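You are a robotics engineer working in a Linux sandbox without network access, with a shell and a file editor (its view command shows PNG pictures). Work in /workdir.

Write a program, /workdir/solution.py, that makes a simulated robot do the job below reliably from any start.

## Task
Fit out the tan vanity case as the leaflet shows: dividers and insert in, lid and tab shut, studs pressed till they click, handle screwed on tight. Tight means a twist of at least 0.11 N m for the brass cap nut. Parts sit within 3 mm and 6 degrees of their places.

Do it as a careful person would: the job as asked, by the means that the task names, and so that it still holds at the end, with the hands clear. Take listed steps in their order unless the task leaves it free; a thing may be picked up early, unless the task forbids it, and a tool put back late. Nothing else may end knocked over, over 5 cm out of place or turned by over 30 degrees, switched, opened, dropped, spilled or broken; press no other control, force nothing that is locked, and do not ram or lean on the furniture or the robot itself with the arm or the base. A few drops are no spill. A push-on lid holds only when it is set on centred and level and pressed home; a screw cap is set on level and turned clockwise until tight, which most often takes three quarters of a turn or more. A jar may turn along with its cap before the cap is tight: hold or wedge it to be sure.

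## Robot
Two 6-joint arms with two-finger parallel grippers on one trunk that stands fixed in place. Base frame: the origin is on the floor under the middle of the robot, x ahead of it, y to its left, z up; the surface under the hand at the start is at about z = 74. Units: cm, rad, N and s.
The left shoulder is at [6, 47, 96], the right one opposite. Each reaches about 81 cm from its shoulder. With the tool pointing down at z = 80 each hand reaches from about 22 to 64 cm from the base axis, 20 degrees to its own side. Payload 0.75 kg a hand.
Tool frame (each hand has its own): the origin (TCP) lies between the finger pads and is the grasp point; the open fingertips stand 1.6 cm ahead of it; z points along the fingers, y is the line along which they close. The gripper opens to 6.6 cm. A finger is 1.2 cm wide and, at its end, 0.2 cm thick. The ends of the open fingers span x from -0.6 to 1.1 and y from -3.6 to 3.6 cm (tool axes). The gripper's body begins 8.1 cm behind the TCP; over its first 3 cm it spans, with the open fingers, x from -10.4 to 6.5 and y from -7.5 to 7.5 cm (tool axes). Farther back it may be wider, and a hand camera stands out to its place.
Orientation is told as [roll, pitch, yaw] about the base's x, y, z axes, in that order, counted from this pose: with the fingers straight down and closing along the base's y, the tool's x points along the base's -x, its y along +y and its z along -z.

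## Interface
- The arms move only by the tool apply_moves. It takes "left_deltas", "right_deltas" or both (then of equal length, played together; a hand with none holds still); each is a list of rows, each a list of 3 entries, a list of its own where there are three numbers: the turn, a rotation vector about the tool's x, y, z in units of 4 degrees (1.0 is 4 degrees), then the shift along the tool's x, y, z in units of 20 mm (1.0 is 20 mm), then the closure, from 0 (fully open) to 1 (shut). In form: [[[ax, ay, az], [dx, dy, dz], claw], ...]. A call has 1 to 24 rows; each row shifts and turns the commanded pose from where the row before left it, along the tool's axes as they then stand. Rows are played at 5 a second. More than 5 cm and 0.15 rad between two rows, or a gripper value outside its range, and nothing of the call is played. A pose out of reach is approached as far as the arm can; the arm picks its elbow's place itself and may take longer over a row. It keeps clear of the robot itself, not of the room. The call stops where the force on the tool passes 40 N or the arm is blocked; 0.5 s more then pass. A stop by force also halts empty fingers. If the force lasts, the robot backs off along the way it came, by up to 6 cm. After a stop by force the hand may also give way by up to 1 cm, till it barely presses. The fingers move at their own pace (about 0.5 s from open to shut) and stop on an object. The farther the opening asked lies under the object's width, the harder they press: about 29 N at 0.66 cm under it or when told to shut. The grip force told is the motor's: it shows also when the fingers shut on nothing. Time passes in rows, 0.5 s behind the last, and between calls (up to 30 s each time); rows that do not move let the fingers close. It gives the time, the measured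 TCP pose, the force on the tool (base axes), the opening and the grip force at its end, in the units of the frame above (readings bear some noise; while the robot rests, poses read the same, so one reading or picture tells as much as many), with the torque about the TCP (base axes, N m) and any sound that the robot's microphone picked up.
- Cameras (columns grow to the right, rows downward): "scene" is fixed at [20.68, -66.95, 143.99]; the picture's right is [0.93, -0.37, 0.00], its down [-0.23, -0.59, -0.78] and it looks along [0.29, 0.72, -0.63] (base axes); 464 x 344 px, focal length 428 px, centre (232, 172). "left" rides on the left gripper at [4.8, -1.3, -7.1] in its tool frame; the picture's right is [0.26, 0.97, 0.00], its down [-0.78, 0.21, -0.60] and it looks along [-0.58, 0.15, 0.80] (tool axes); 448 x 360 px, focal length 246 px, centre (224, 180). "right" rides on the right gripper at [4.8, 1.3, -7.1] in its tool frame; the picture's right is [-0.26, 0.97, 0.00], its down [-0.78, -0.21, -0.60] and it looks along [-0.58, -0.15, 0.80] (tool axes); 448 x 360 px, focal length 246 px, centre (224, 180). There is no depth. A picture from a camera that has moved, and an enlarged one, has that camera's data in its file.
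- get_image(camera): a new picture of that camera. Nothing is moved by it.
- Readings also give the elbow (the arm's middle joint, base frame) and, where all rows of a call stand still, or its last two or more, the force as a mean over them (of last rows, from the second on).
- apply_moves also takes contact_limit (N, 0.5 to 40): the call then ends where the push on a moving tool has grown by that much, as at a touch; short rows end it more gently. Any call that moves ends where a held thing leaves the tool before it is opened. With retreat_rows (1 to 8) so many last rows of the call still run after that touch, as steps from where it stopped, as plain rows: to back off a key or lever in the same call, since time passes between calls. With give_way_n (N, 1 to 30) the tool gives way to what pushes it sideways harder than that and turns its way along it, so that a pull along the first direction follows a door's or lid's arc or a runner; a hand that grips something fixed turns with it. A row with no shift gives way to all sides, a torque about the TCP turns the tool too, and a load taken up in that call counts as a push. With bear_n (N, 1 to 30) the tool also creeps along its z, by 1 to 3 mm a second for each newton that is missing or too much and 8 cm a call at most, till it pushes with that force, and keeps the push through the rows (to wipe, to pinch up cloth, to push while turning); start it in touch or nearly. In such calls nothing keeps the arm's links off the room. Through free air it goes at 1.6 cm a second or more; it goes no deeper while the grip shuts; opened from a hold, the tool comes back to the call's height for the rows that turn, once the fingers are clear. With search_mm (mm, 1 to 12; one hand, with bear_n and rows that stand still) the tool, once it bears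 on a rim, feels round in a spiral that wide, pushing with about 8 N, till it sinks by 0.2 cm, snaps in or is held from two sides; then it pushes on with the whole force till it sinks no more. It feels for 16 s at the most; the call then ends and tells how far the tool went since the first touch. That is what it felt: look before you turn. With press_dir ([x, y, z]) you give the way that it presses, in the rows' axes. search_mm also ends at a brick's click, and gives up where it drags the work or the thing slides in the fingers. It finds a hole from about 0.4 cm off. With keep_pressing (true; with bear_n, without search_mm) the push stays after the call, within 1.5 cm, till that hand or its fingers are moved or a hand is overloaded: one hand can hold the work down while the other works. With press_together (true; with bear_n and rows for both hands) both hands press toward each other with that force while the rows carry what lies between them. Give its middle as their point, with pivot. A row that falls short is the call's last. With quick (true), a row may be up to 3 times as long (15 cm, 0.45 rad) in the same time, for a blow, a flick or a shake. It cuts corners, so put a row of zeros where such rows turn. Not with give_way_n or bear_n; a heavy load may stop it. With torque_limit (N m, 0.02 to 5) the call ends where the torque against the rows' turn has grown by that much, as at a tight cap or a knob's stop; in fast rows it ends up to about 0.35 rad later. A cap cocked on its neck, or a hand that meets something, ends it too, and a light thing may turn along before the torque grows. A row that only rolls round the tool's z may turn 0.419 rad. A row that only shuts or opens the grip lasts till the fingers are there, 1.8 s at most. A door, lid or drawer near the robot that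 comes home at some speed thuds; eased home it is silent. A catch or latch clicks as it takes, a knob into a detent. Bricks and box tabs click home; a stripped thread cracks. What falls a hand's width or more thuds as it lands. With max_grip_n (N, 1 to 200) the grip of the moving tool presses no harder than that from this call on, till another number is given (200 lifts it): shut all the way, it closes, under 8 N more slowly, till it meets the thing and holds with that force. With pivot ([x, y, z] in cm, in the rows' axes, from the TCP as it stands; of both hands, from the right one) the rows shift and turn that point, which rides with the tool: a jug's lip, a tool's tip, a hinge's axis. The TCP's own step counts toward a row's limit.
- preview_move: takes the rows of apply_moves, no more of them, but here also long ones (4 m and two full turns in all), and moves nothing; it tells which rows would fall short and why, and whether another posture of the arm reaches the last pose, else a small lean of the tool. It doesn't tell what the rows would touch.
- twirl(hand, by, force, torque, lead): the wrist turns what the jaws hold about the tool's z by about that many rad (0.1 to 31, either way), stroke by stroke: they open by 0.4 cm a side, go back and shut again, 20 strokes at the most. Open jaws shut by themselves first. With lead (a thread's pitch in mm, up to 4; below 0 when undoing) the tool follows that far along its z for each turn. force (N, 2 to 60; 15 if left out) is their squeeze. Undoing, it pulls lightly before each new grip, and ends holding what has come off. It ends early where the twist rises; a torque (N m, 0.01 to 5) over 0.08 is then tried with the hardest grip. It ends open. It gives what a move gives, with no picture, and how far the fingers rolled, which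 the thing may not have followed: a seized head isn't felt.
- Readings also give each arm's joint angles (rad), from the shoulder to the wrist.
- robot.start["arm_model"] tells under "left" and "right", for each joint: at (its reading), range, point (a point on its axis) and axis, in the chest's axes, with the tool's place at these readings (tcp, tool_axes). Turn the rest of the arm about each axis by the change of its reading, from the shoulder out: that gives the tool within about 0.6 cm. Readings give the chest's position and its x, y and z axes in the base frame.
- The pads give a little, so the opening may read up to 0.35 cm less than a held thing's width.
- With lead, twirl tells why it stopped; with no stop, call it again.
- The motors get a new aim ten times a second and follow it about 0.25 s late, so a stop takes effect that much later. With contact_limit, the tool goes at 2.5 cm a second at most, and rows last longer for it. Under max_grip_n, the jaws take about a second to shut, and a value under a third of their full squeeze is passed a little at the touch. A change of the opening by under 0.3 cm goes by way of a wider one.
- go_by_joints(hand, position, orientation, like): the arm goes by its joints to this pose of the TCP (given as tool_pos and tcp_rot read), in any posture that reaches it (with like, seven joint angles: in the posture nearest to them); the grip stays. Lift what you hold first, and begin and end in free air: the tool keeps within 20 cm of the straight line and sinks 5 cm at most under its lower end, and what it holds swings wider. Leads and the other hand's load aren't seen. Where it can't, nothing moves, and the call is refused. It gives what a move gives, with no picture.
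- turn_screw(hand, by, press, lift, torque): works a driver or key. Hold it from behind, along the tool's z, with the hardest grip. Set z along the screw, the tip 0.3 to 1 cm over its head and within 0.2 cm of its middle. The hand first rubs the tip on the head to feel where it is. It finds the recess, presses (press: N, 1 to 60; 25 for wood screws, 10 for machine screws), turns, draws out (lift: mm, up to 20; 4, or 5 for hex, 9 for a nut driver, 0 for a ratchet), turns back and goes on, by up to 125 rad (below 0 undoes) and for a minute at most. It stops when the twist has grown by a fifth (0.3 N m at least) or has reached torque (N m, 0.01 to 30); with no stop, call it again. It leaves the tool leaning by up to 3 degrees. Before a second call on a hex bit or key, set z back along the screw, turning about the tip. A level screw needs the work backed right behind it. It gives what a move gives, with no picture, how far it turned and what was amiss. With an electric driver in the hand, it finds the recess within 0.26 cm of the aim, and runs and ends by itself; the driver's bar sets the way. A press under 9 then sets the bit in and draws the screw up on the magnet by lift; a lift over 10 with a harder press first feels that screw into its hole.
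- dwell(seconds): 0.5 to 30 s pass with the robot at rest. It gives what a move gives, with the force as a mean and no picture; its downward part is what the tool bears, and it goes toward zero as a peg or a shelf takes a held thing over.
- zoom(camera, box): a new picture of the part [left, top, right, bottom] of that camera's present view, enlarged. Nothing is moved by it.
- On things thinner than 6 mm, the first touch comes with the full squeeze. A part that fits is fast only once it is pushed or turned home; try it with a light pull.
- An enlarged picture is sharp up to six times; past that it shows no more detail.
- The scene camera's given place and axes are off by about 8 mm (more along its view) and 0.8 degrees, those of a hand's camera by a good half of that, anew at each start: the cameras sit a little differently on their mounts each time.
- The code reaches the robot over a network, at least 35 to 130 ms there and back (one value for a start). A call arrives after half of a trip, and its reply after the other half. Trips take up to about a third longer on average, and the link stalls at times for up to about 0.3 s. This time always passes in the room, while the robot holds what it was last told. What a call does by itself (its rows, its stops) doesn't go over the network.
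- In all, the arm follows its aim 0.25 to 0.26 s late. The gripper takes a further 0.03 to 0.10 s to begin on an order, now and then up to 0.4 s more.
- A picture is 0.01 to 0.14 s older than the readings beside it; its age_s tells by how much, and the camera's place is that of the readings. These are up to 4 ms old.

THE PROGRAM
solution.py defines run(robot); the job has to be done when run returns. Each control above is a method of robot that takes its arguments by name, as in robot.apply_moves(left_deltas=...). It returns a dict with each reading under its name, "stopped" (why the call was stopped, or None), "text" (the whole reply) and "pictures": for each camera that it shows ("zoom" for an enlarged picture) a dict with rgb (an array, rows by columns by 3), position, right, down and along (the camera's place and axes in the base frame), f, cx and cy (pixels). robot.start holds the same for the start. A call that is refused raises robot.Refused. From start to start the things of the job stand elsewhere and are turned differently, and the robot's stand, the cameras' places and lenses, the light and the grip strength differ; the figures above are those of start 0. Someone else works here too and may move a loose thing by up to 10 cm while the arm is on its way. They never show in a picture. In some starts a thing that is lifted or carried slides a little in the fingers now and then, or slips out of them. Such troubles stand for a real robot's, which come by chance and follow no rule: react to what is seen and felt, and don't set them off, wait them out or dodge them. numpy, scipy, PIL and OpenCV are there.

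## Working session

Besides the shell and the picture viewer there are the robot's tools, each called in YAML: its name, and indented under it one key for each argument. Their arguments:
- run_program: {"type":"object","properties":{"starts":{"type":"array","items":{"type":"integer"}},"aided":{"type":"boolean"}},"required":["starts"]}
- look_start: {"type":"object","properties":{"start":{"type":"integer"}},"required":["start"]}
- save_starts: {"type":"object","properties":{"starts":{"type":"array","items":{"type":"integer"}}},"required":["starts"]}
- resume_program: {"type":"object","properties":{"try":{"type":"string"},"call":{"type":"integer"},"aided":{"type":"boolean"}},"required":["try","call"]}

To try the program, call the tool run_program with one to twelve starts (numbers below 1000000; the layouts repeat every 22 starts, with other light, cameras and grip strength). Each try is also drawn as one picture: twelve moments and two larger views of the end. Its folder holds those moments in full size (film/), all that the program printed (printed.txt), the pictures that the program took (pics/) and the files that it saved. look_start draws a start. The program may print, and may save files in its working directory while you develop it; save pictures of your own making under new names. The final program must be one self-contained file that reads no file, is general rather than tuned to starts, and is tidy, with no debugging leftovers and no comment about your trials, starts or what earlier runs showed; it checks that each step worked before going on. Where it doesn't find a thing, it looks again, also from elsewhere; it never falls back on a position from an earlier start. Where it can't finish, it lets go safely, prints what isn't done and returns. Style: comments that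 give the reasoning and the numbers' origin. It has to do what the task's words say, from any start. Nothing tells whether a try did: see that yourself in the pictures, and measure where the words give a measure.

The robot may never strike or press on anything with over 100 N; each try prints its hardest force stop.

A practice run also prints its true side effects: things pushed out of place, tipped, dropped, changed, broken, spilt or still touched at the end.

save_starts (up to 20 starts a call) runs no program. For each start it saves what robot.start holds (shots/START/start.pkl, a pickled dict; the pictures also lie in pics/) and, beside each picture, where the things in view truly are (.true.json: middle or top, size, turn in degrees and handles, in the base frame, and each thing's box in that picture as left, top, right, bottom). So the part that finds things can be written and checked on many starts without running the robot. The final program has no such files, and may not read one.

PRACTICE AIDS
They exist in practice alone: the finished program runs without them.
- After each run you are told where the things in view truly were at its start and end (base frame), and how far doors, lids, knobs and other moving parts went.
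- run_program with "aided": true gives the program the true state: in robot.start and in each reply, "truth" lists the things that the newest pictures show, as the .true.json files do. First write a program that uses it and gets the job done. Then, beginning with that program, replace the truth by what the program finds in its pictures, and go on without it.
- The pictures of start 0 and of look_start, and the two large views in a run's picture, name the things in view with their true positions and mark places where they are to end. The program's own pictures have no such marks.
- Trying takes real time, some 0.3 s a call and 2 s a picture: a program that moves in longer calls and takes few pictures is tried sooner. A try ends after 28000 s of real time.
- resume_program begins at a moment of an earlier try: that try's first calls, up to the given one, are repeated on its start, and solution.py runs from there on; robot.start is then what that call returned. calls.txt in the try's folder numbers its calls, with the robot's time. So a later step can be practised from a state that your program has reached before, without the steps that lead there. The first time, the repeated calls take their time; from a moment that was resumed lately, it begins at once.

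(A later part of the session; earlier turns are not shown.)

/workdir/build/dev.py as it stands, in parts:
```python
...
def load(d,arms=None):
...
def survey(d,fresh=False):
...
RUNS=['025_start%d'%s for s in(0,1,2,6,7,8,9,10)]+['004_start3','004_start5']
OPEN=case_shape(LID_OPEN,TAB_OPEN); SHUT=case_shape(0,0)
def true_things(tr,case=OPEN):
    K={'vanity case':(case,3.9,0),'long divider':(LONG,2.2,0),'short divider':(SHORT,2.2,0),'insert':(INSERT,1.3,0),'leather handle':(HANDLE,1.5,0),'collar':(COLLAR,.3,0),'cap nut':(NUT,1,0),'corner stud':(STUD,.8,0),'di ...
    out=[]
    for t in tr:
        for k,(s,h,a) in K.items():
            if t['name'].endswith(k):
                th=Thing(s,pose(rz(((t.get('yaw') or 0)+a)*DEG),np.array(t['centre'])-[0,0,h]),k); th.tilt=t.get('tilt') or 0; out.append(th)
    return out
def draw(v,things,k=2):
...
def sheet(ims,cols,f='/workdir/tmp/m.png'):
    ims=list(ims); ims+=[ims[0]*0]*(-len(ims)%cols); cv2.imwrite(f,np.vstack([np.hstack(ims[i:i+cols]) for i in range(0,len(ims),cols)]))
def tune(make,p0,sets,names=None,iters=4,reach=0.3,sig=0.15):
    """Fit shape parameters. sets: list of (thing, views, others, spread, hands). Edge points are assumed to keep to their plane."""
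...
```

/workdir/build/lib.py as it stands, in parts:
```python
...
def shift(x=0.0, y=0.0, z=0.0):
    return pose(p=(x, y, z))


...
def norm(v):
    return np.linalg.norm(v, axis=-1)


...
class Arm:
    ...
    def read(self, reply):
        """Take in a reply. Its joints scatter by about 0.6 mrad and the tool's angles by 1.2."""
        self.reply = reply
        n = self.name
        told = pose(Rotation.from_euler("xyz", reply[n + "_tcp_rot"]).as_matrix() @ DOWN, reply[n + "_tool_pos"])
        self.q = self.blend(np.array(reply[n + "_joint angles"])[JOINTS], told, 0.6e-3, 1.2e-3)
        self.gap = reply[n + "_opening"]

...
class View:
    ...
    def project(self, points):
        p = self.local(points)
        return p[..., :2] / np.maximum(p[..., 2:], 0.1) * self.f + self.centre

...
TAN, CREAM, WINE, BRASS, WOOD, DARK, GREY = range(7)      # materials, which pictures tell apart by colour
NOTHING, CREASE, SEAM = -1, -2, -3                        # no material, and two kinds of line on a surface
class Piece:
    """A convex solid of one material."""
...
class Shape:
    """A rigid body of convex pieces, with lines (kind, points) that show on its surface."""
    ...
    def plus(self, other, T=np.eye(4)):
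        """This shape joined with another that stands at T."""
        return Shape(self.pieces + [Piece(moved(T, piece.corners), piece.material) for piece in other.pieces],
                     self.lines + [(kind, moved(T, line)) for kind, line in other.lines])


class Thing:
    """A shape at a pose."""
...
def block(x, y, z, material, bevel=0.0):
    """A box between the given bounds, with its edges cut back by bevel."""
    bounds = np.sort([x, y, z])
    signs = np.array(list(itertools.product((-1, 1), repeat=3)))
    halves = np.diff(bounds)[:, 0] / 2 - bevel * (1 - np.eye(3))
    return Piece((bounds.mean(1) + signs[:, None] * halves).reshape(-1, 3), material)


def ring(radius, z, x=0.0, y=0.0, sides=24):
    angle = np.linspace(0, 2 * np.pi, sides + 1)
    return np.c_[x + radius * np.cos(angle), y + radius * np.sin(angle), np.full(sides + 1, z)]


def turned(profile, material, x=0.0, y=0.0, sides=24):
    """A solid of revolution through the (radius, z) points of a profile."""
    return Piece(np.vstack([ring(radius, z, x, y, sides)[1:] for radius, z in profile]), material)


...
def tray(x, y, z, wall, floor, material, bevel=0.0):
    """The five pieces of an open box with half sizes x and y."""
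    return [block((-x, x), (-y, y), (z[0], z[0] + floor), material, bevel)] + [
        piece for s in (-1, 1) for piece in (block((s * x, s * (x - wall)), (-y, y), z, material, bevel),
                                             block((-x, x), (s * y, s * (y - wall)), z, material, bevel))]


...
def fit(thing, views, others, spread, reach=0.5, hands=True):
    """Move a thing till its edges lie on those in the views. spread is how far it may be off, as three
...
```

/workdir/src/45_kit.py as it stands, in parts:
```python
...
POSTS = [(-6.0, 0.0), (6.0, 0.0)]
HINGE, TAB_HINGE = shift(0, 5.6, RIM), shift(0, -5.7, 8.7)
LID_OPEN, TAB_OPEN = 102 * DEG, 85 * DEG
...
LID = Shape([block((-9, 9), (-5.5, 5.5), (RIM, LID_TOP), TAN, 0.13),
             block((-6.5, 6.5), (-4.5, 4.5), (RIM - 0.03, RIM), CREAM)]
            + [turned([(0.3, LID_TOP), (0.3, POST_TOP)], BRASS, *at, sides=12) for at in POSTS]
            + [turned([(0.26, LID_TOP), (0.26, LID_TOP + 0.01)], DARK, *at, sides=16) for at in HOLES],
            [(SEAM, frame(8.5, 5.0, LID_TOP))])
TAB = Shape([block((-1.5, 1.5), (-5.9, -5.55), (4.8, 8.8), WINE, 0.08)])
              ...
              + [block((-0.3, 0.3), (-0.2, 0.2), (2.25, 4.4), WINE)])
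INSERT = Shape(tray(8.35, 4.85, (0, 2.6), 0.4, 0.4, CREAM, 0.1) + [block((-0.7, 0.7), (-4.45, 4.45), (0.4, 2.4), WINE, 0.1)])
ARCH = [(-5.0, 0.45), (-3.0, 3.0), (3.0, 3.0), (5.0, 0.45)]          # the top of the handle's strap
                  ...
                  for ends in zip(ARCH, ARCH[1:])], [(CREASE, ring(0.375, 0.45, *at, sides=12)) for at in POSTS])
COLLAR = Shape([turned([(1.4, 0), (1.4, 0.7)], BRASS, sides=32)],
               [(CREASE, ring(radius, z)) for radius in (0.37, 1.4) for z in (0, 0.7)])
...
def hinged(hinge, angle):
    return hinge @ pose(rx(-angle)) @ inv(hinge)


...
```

View /workdir/tmp/m.png

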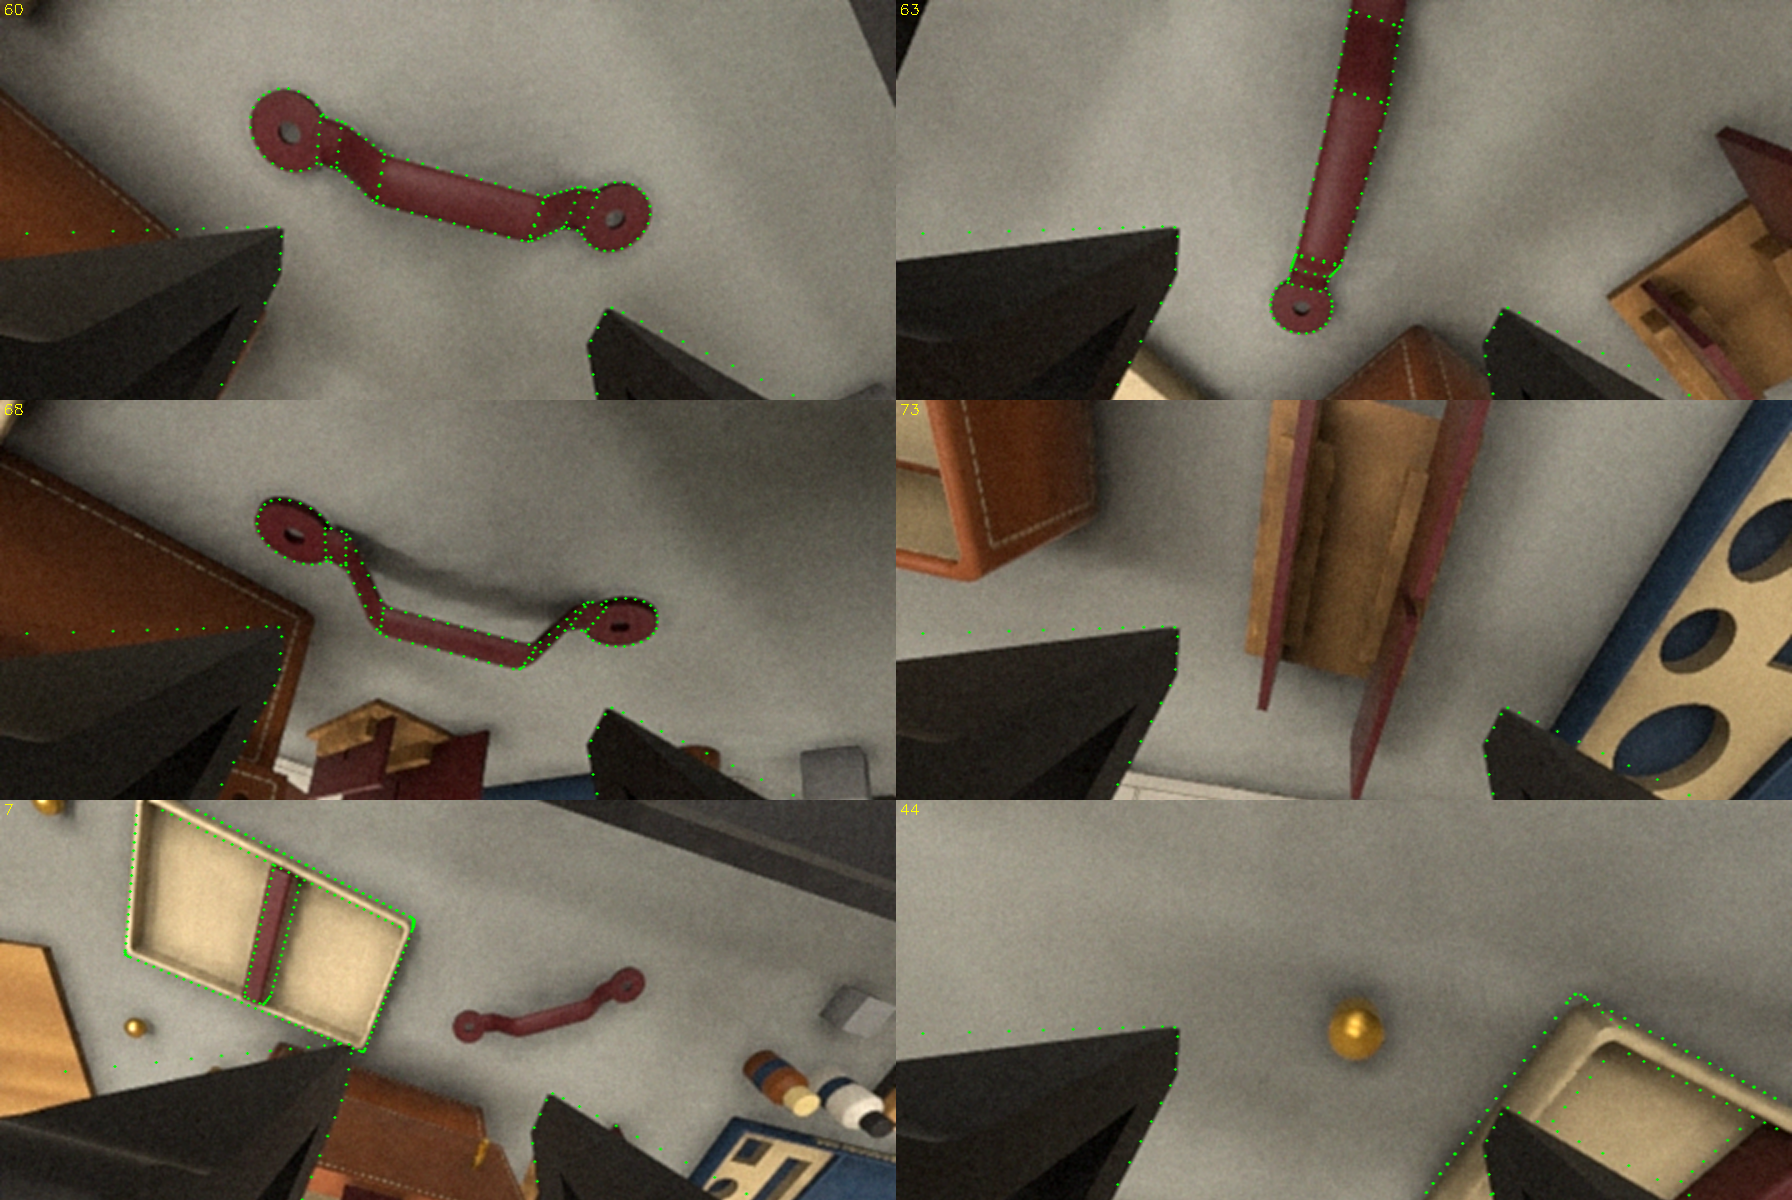

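```bash
cd /workdir; python - <<'E'
s=open('src/45_kit.py').read()
a=s.index('INSERT ='); b=s.index('COLLAR =')
s=s[:a]+'''INSERT = Shape(tray(8.3, 4.8, (0, 2.2), 0.4, 0.4, CREAM, 0.15)
               + [block((-0.66, 0.66), (-4.45, 4.45), (0.3, 2.6), WINE, 0.15)])
ARCH = [(-5.0, 0.22), (-4.3, 0.22), (-2.57, 2.65), (2.57, 2.65), (4.3, 0.22), (5.0, 0.22)]   # the strap's core
STRAP = [(y * s, z * t) for y, z in ((0.76, 0.06), (0.4, 0.22)) for s in (-1, 1) for t in (-1, 1)]
HANDLE = Shape([turned([(1.29, 0), (1.29, 0.38)], WINE, *at) for at in POSTS]
               + [Piece([(x, y, z + up) for x, z in ends for y, up in STRAP], WINE) for ends in zip(ARCH, ARCH[1:])],
               [(CREASE, ring(0.375, 0.38, *at, sides=8)) for at in POSTS])
'''+s[b:]
open('src/45_kit.py','w').write(s)
E
tools/mk; cd build; cat > /tmp/pre.py <<'E'
from dev import *
SV=[survey(d) for d in RUNS]; TH=[true_things(s[3]) for s in SV]
for th,Ts in zip(TH,pickle.load(open('/workdir/tmp/poses.pkl','rb'))):
    for t,T in zip(th,Ts): t.T=T
a=SV[-1][0]; _,C5,_=load('005_start5',a)
sp=[.3,.3,.3,.004,.004,.02]
def sets(n,k=1): return [(t,s[1],th,sp,True) for s,th in list(zip(SV,TH))[::k] for t in th if t.name==n and not t.tilt]
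def near(v,n,case=OPEN):
    l=[t for t in true_things(v.truth,case) if t.name==n]; t=min(l,key=lambda t:norm(v.project(t.middle)-[224,180])); t.T=shift(.33,.15,-.35)@t.T; return t
E
cat /tmp/pre.py - <<'E' | python -
def body(p):
    x,y,h,b,lx,ly,lz0,lz1,fx,fy=p
    return Shape(tray(x,y,(0,h),.5,.5,TAN,b)+[block((-fx,fx),(-fy,fy),(.5,.53),CREAM)]+[q for s in(-1,1) for q in(block((-lx,lx),(s*(y-.5),s*(y-.53)),(lz0,lz1),CREAM),block((s*(x-.5),s*(x-.53)),(-ly,ly),(lz0,lz1),CREAM))])
vs=[v for v in C5 if v.n in(73,76,91,92,94,95,100,101)]; t=near(vs[4],'vanity case'); print(fit(t,vs,[],[.5,.5,.5,.01,.01,.05],1.2))
lid=Thing(LID.plus(TAB,hinged(TAB_HINGE,TAB_OPEN)),t.T@hinged(HINGE,LID_OPEN))
S=[(t,vs,[lid],sp,True)]+[(u,V[:18:2],th+[Thing(lid.shape,u.T@hinged(HINGE,LID_OPEN))],sp,True) for u,V,th,_,_ in sets('vanity case',2)]
p=tune(body,[9,5.5,7.8,.13,8.3,4.8,.7,7.5,8.3,4.8],S,iters=3,reach=.3)
B=body(p)
def full(p):
    hy,hz,ang,lx,ly,top,cx,cy,ty,tz,tw,tl,ta=p
    L=Shape([block((-lx,lx),(-ly,ly),(7.8,top),TAN,.1),block((-cx,cx),(-cy,cy),(7.77,7.8),CREAM)])
    T=Shape([block((-tw,tw),(-5.9,-5.55),(tl,8.8),WINE,.08)])
    return B.plus(L.plus(T,hinged(shift(0,ty,tz),ta/4)),hinged(shift(0,hy,hz),ang/10))
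S=[(u,V,[x for x in o if x.name],sp,True) for u,V,o,_,_ in S]
tune(full,[5.6,7.8,17.8,9,5.5,9.2,6.5,4.5,-5.7,8.7,1.5,4.8,5.93],S,iters=4,reach=.5,sig=.3)
sheet([draw(v,[t],2) for v in vs if v.n in(94,95,100,101)],2)
E
```

```text
0.5245945856744847
q 0.667 [8.967, 5.476, 8.04, 0.336, 8.326, 4.859, 0.927, 7.662, 8.307, 4.773]
q 0.706 [8.948, 5.468, 7.898, 0.32, 8.339, 4.865, 0.835, 7.568, 8.261, 4.749]
q 0.731 [8.945, 5.468, 7.895, 0.306, 8.312, 4.855, 0.839, 7.572, 8.261, 4.75]
sd [0.005, 0.003, 0.017, 0.006, 0.054, 0.034, 0.031, 0.017, 0.018, 0.008]
q 0.703 [5.643, 7.795, 17.789, 8.977, 5.539, 9.167, 6.813, 4.01, -5.766, 8.779, 1.461, 4.903, 5.962]
q 0.717 [5.641, 7.802, 17.774, 8.974, 5.535, 9.174, 6.821, 3.643, -5.75, 8.785, 1.463, 4.904, 5.962]
q 0.732 [5.629, 7.805, 17.746, 8.966, 5.521, 9.2, 6.816, 3.577, -5.739, 8.809, 1.46, 4.917, 5.955]
q 0.734 [5.625, 7.804, 17.738, 8.964, 5.521, 9.207, 6.815, 3.561, -5.739, 8.817, 1.46, 4.934, 5.948]
sd [0.006, 0.011, 0.018, 0.009, 0.014, 0.016, 0.015, 0.013, 0.021, 0.02, 0.016, 0.046, 0.032]
```

View /workdir/tmp/m.png

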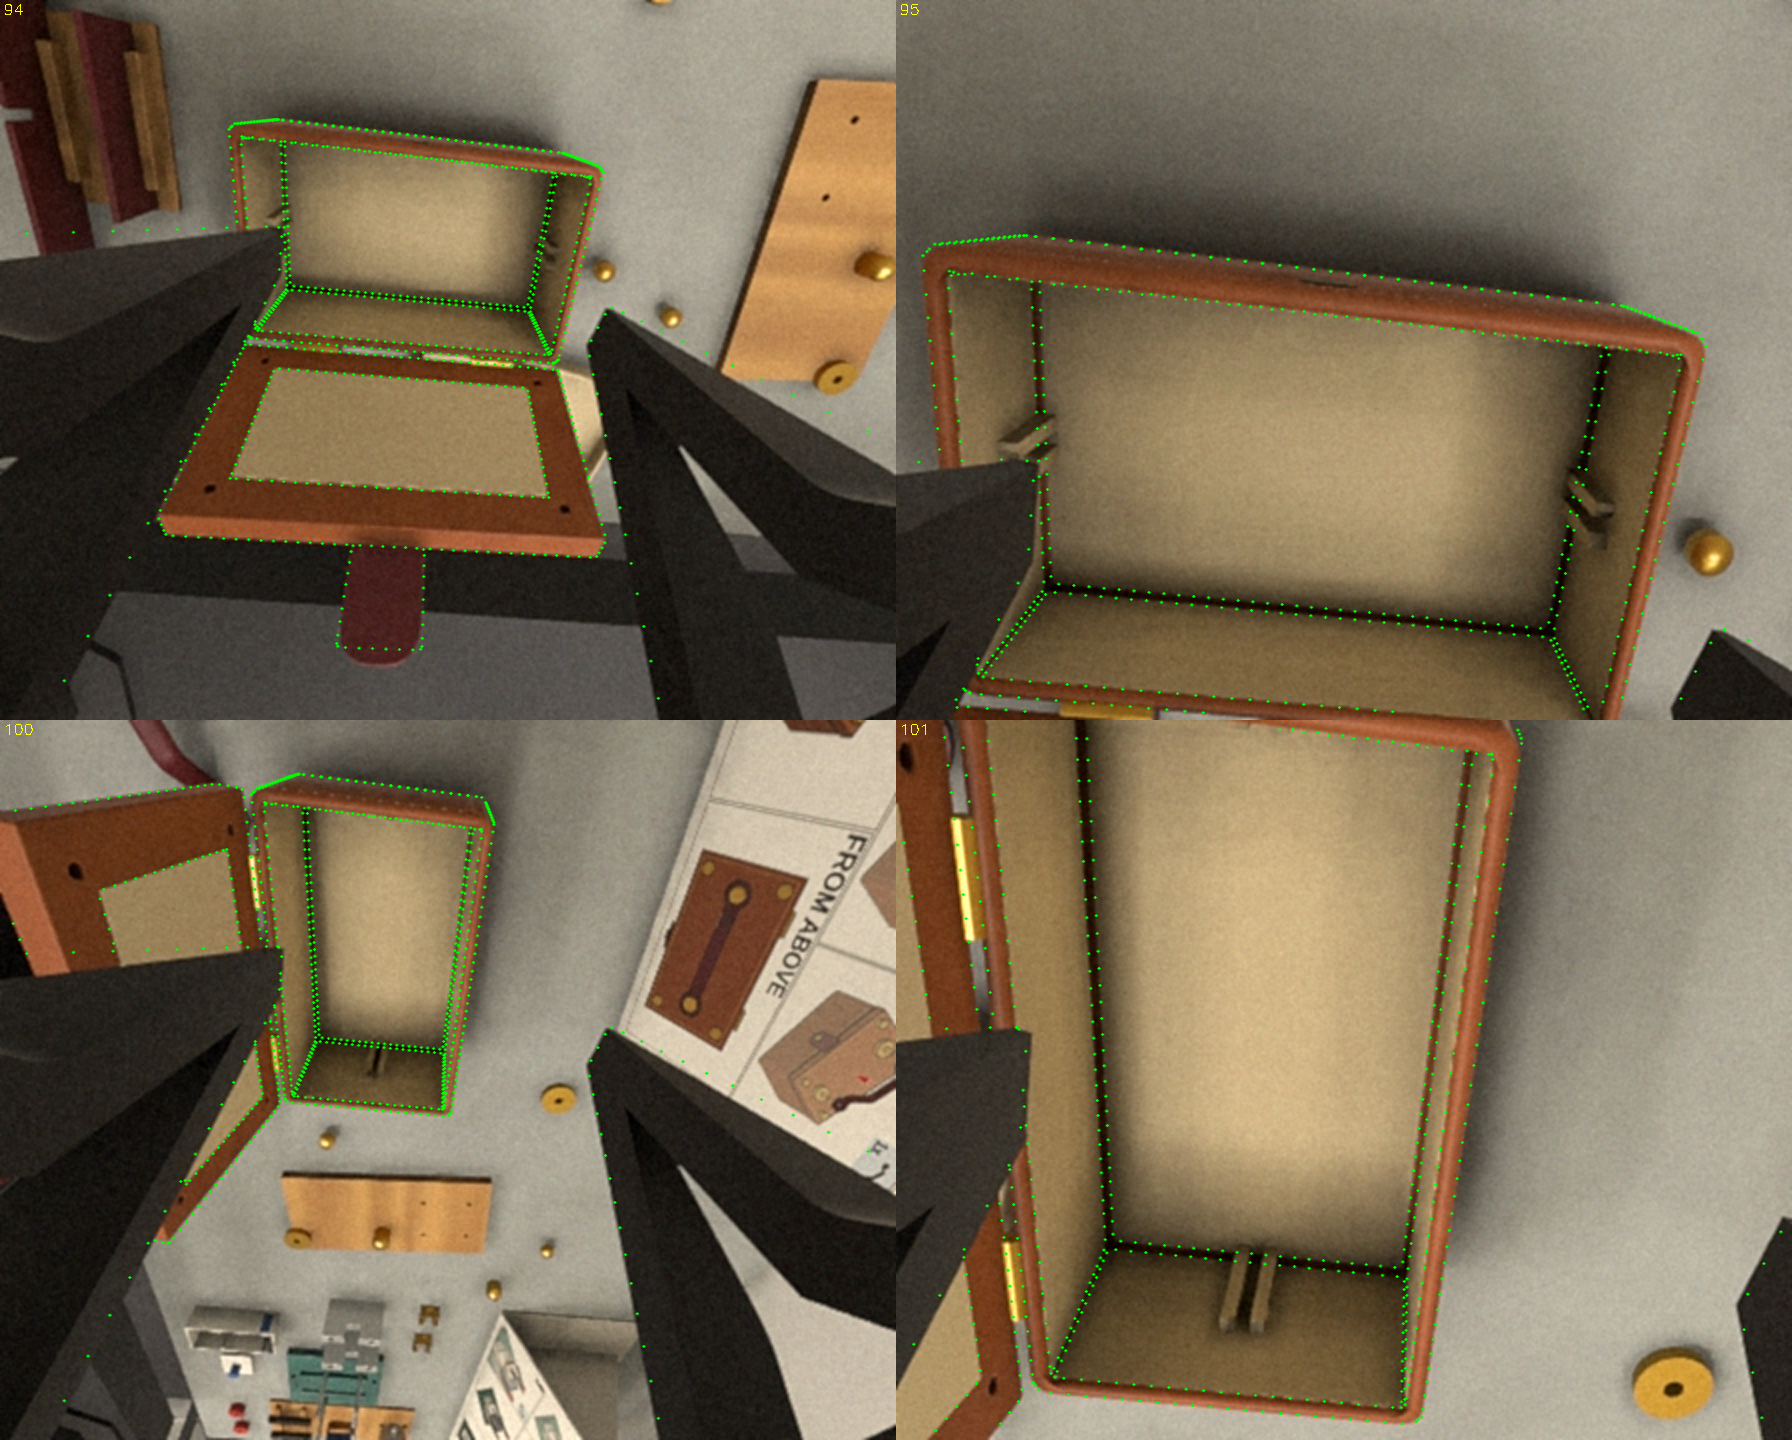

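```bash
cd /workdir; ls; ls src build exp tools; wc -l src/*; cat src/00_head.py src/10_arm.py
```

```text
build
exp
pics
runs
shots
solution.py
src
start0
tmp
tools
build:
dev.py
lib.py

exp:
a1.py
a2.py
a3.py
a4.py
a5.py
a6.py
a7.py
ba.py
base.py
cal.py
e1.py
e2.py
e3.py
e4.py
e5.py
e6.py
e7.py
e8.py
e9.py
fitk.py
log.py
m2.py
m3.py
meas.py
s1.py
sfm.py
t0.py
t1.py
t2.py
t3.py
t4.py
t5.py
t6.py
t7.py
t8.py

src:
00_head.py
10_arm.py
20_view.py
30_calib.py
40_shapes.py
45_kit.py
50_fit.py

tools:
fake.py
lay.py
mk
mont.py
out
plan.py
ser.py
   79 src/00_head.py
  223 src/10_arm.py
   48 src/20_view.py
  108 src/30_calib.py
  128 src/40_shapes.py
   52 src/45_kit.py
  130 src/50_fit.py
  768 total
"""Fit out the vanity case: dividers, insert, lid, tab, studs, collars, handle and cap nuts.

Units are cm, rad and N. A pose is a 4 x 4 matrix in the base frame.
"""
import itertools

import cv2
import numpy as np
from scipy import linalg, ndimage
from scipy.spatial import ConvexHull
from scipy.spatial.transform import Rotation

TABLE = 74.0                          # height of the work surface, as the task gives it
DOWN = np.diag([-1.0, 1.0, -1.0])     # tool axes with the fingers straight down
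UP = np.array([0.0, 0.0, 1.0])
DEG = np.pi / 180


class Setback(Exception):
    """A step did not work out; it may be tried again after a fresh look."""


# ---------------------------------------------------------------- geometry

def turn(vector):
    """Rotation matrices for any stack of rotation vectors."""
    vector = np.array(vector, float)
    return Rotation.from_rotvec(vector.reshape(-1, 3)).as_matrix().reshape(vector.shape + (3,))


def turn_vector(R):
    return Rotation.from_matrix(R.reshape(-1, 3, 3)).as_rotvec().reshape(R.shape[:-1])


def rx(angle):
    return turn(np.multiply.outer(angle, [1, 0, 0]))


def ry(angle):
    return turn(np.multiply.outer(angle, [0, 1, 0]))


def rz(angle):
    return turn(np.multiply.outer(angle, [0, 0, 1]))


def pose(R=np.eye(3), p=(0, 0, 0)):
    T = np.zeros(np.broadcast_shapes(R.shape[:-2], np.shape(p)[:-1]) + (4, 4))
    T[..., :3, :3], T[..., :3, 3], T[..., 3, 3] = R, p, 1
    return T


def shift(x=0.0, y=0.0, z=0.0):
    return pose(p=(x, y, z))


def moved(T, points):
    """Points (n x 3) carried by a pose or by each of a stack of poses."""
    return np.asarray(points, float) @ np.swapaxes(T[..., :3, :3], -1, -2) + T[..., None, :3, 3]


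def twist(x):
    """The pose for six small numbers: a shift and a rotation vector."""
    return pose(turn(x[..., 3:]), x[..., :3])


def yaw_of(T):
    return np.arctan2(T[1, 0], T[0, 0])


def norm(v):
    return np.linalg.norm(v, axis=-1)


def unit(v):
    return v / np.maximum(norm(v), 1e-9)[..., None]


inv = np.linalg.inv


# ---------------------------------------------------------------- arms

JOINTS = [0, 1, 3, 4, 5, 6]           # the third of the seven listed joints is fixed
WIDEST = 6.6
TIP = shift(0.34, 0, 1.6)             # middle of the fingertips' ends in the tool frame
# Half the play that friction leaves between a joint and its aim, found by driving each joint slowly
# to and fro. The shoulder's is per cm of reach, since its friction grows with the load.
PLAY = np.array([2.0, 0.33, 4.5, 1.0, 1.5, 1.5]) * 1e-3
DROOP = 0.19e-3                       # the middle of the shoulder's play lies this far down, per cm of reach


class Arm:
    """One arm. q are joint angles as the motors read them; poses are where the fingertips truly are."""

    def __init__(self, robot, name):
        self.robot, self.name = robot, name
        model = robot.start["arm_model"][name]
        points = np.array(model["point"])
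        self.shoulder = points[1] + robot.start["chest position"]
        self.sense = np.sign(model["axis"][0][2])       # the arms mirror each other
        self.limits = np.array(model["range"])[JOINTS]
        upper = points[3] - points[1]
        self.upper, self.fore = norm(upper), norm(points[5] - points[3])
        self.hand = norm(model["tcp"] - points[5])
        heading = rz(self.sense * model["at"][0])[:, 0]
        self.crook = np.arctan2(upper @ heading, upper[2]) - model["at"][1]
        self.offset, self.sag, self.base = np.zeros(6), np.zeros(3), np.eye(4)
        self.read(robot.start)
        self.told_mount = inv(self.chain(self.q)[2]) @ told_camera(robot.start["pictures"][name])
        self.mount, self.fingers, self.white = self.told_mount, TIP, None
        self.resync()
        self.trim, self.opening, self.heard = np.zeros(6), WIDEST, ""

    def chain(self, q):
        """Elbow, wrist and TCP pose of the ideal arm."""
        R = rz(self.sense * q[..., 0])
        elbow = self.shoulder + self.upper * (R @ ry(q[..., 1] + self.crook))[..., 2]
        R = R @ ry(q[..., 1] + q[..., 2])
        wrist = elbow + self.fore * R[..., 2]
        R = R @ rz(self.sense * q[..., 3]) @ ry(q[..., 4]) @ rz(self.sense * q[..., 5])
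        return elbow, wrist, pose(R, wrist + self.hand * R[..., 2])

    def unchain(self, T):
        """Joint angles of the ideal arm for TCP poses, elbow up; nan where they are out of reach."""
        d = T[..., :3, 3] - self.hand * T[..., :3, 2] - self.shoulder
        heading, span = np.arctan2(d[..., 1], d[..., 0]), norm(d)
        with np.errstate(invalid="ignore"):
            rise = np.arccos((span ** 2 + self.upper ** 2 - self.fore ** 2) / (2 * span * self.upper))
            fall = np.arccos((span ** 2 + self.fore ** 2 - self.upper ** 2) / (2 * span * self.fore))
        line = np.arccos(d[..., 2] / span)
        lean, slope = line - rise - self.crook, line + np.nan_to_num(fall)
        W = np.swapaxes(rz(heading) @ ry(slope), -1, -2) @ T[..., :3, :3]
        side = np.where(W[..., 0, 2] < 0, -1, 1)        # keeps the forearm's roll within a quarter turn
        roll = np.arctan2(side * W[..., 1, 2], side * W[..., 0, 2])
        spin = np.arctan2(side * W[..., 2, 1], -side * W[..., 2, 0])
        bend = side * np.arccos(np.clip(W[..., 2, 2], -1, 1))
        s = self.sense
        return np.stack([s * heading, lean, slope - lean, s * roll, bend, s * spin], -1)

    def flex(self, q):
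        """True minus read joint angles: fixed offsets, and a sag that grows with each pitch joint's lever."""
        out = np.sin(np.stack([q[..., 1] + self.crook, q[..., 1] + q[..., 2],
                               q[..., 1] + q[..., 2] + q[..., 4]], -1))
        error = self.offset + np.zeros_like(q)
        error[..., [1, 2, 4]] += self.sag * (out @ [[1, 0, 0], [0.7, 1, 0], [0.2, 0.3, 1]] - [1.3, 1, 0])
        return error

    def tcp(self, q):
        return self.base @ self.chain(q + self.flex(q))[2]

    def tip(self, q=None):
        return self.tcp(self.q if q is None else q) @ self.fingers

    def solve(self, T):
        """Read joint angles that put the fingertips at the poses T; nan where the arm can't."""
        q = self.unchain(inv(self.base) @ T @ inv(self.fingers))
        q = q - self.flex(q - self.offset)
        low, high = self.limits[:, 0] + 0.06, self.limits[:, 1] - 0.06
        low[2] = 0.5                                    # a nearly straight elbow can't be steered
        return np.where(((q > low) & (q < high)).all(-1)[..., None], q, np.nan)

    def blend(self, q, T, joint_error, angle_error):
        """The joint angles that best agree with q and with a told TCP pose, whose position is good to 0.1 mm."""
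        D = inv(T) @ self.chain(q + np.vstack([np.zeros(6), 1e-4 * np.eye(6)]))[2]
        miss = np.c_[D[:, :3, 3] / 0.01, turn_vector(D[:, :3, :3]) / angle_error]
        A = np.vstack([(miss[1:] - miss[0]).T / 1e-4, np.eye(6) / joint_error])
        return q - np.linalg.lstsq(A, np.r_[miss[0], np.zeros(6)], rcond=None)[0]

    def read(self, reply):
        """Take in a reply. Its joints scatter by about 0.6 mrad and the tool's angles by 1.2."""
        self.reply = reply
        n = self.name
        told = pose(Rotation.from_euler("xyz", reply[n + "_tcp_rot"]).as_matrix() @ DOWN, reply[n + "_tool_pos"])
        self.q = self.blend(np.array(reply[n + "_joint angles"])[JOINTS], told, 0.6e-3, 1.2e-3)
        self.gap = reply[n + "_opening"]

    def reach(self, q):
        return norm((self.chain(q)[1] - self.shoulder)[..., :2])

    def aim_for(self, q, slack):
        """The aim that holds the joints at q, each at the place slack (-1 to 1) within its play."""
        lead = slack * PLAY
        lead[1] = (lead[1] - DROOP) * self.reach(q)
        return q + lead

    def resync(self):
        """After a stop, the robot's commanded pose is the measured one."""
        self.aim, self.command, self.slack = self.q.copy(), self.chain(self.q)[2], np.zeros(6)

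    def strides(self, path):
        """Lengths of a joint path's steps at the tool, with 1 rad counted as 30 cm."""
        T = self.chain(path)[2]
        D = inv(T[:-1]) @ T[1:]
        return np.maximum(norm(D[:, :3, 3]), 30 * norm(turn_vector(D[:, :3, :3])))

    def rows(self, aims):
        """The rows that take the commanded pose on through these joint aims."""
        rows = []
        for T in self.chain(aims)[2]:
            D = inv(self.command) @ T
            spin, way = np.round(turn_vector(D[:3, :3]) / (4 * DEG), 2), np.round(D[:3, 3] / 2, 2)
            self.command = self.command @ pose(turn(spin * 4 * DEG), way * 2)
            rows.append([spin.tolist(), way.tolist(), 1 - self.opening / WIDEST])
        self.aim = aims[-1].copy()
        return rows

    def send(self, aims, **options):
        """Play joint aims, one a row. Tells whether all were played."""
        aims = np.vstack([self.aim, aims])
        splits = (self.strides(aims) / 4.4).astype(int) + 1         # a row may go 5 cm and 0.15 rad
        aims = np.vstack([np.linspace(a, b, n + 1)[1:] for a, b, n in zip(aims, aims[1:], splits)])
        for part in np.array_split(aims, -(-len(aims) // 24)):
            self.read(self.robot.apply_moves(**{self.name + "_deltas": self.rows(part)}, **options))
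            self.heard += str(self.reply.get("heard", ""))
            if self.reply["stopped"]:
                self.resync()
                return False
        return True

    def play(self, aims, **options):
        if not self.send(aims, **options):
            raise Setback("the %s arm was stopped: %s" % (self.name, self.reply["stopped"]))

    def aims_along(self, path, pace, fine=False):
        """Aims that follow a path of joint angles at up to pace cm a row. Each joint's aim leads it by
        its play, so that the arm keeps to the path in spite of friction. A fine move also carries on
        the error that the aim has at present, and goes in even steps; others ease in and out."""
        path = densify(np.vstack([self.q, path]))
        done = np.r_[0, np.cumsum(self.strides(path) / pace + 1e-6)]
        steps = np.ones(max(round(done[-1]), 1)) if fine else np.r_[0.5, np.ones(int(done[-1])), 0.6, 0.25]
        marks = np.cumsum(steps) / steps.sum() * done[-1]
        trim = self.aim - self.aim_for(self.q, self.slack) if fine else self.trim
        aims, last = [], self.q
        for q in np.stack([np.interp(marks, done, joint) for joint in path.T], -1):
            moving = abs(q - last) > 1.5e-3
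            self.slack, last = np.where(moving, np.sign(q - last), self.slack), np.where(moving, q, last)
            aims.append(self.aim_for(q, self.slack) + trim)
        return np.array(aims)

    def follow(self, path, pace=3.5):
        """A move through free air. What it misses by trims the aims of the moves that follow."""
        self.play(self.aims_along(path, pace))
        self.trim = self.trim + 0.3 * np.clip(path[-1] - self.q, -0.01, 0.01)

    def line(self, T, start=None):
        """Joint path for a straight move of the fingertips."""
        path = self.solve(between(self.tip() if start is None else start, T))
        if np.isnan(path[-1]).any():
            raise Setback("out of the %s arm's reach" % self.name)
        return path[~np.isnan(path[:, 0])]

    def glide(self, T, pace=0.5):
        """A short, fine, straight move."""
        self.play(self.aims_along(self.line(T), pace, fine=True))

    def wrist_shift(self, way):
        """The change of the two wrist joints that moves the fingertips by a level way (x, y)."""
        J = (self.tip(self.q + 1e-4 * np.eye(6)[3:5]) - self.tip())[:, :2, 3].T / 1e-4
        return np.r_[0, 0, 0, np.linalg.solve(J.T @ J + 4 * np.eye(2), J.T @ way), 0]

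    def centre(self, T, within=0.05, tries=9):
        """Bring the fingertips plumb over or under a near pose, at their present height. The shoulder
        moves in jerks and is left alone. The wrist has the least play and the shortest lever, so it
        makes up for what the heavy joints leave; 2 mm by the wrist tilt the tool by half a degree."""
        for attempt in range(tries):
            now = self.tip()
            skew = turn_vector(T[:3, :3] @ now[:3, :3].T)
            if norm((T - now)[:2, 3]) < within * (1 + attempt / 8) and norm(skew * [0.5, 0.5, 1]) < within / 5:
                break
            need = np.nan_to_num(self.solve(shift(z=(now - T)[2, 3]) @ T) - self.q)
            need[:3] *= [abs(need[0]) > 4e-3, False, abs(need[2]) > 5e-3]
            need += self.wrist_shift((T - self.tip(self.q + need))[:2, 3])
            slack = np.where(abs(need) > 1.5e-3, np.sign(need), self.slack * [0.6, 1, 0.6, 1, 1, 1])
            aim = self.aim + 0.6 * need + 0.7 * (slack - self.slack) * PLAY
            self.slack = slack
            # The robot passes over changes under about 2 mm, so the shoulder's aim first makes a
            # larger detour within its play, which moves nothing.
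            self.play([aim - [0, np.copysign(0.012, slack[1]), 0, 0, 0, 0], aim])

    def grip(self, opening, **options):
        self.opening = opening
        self.play(self.aim, **options)
        return self.gap


def densify(path, step=0.02):
    """The same joint path with no gap over step rad."""
    parts = [np.linspace(a, b, int(abs(b - a).max() / step) + 2)[1:] for a, b in zip(path, path[1:])]
    return np.vstack([path[:1]] + parts)


def between(A, B, step=0.7):
    """Poses along the straight way from A to B."""
    spin, way = turn_vector(B[:3, :3] @ A[:3, :3].T), (B - A)[:3, 3]
    share = np.linspace(0, 1, int(max(norm(way), 12 * norm(spin)) / step) + 2)[:, None]
    return pose(turn(share * spin) @ A[:3, :3], A[:3, 3] + share * way)


def told_camera(picture):
    u, _, v = np.linalg.svd(np.c_[picture["right"], picture["down"], picture["along"]])
    return pose(u @ v, picture["position"])
```

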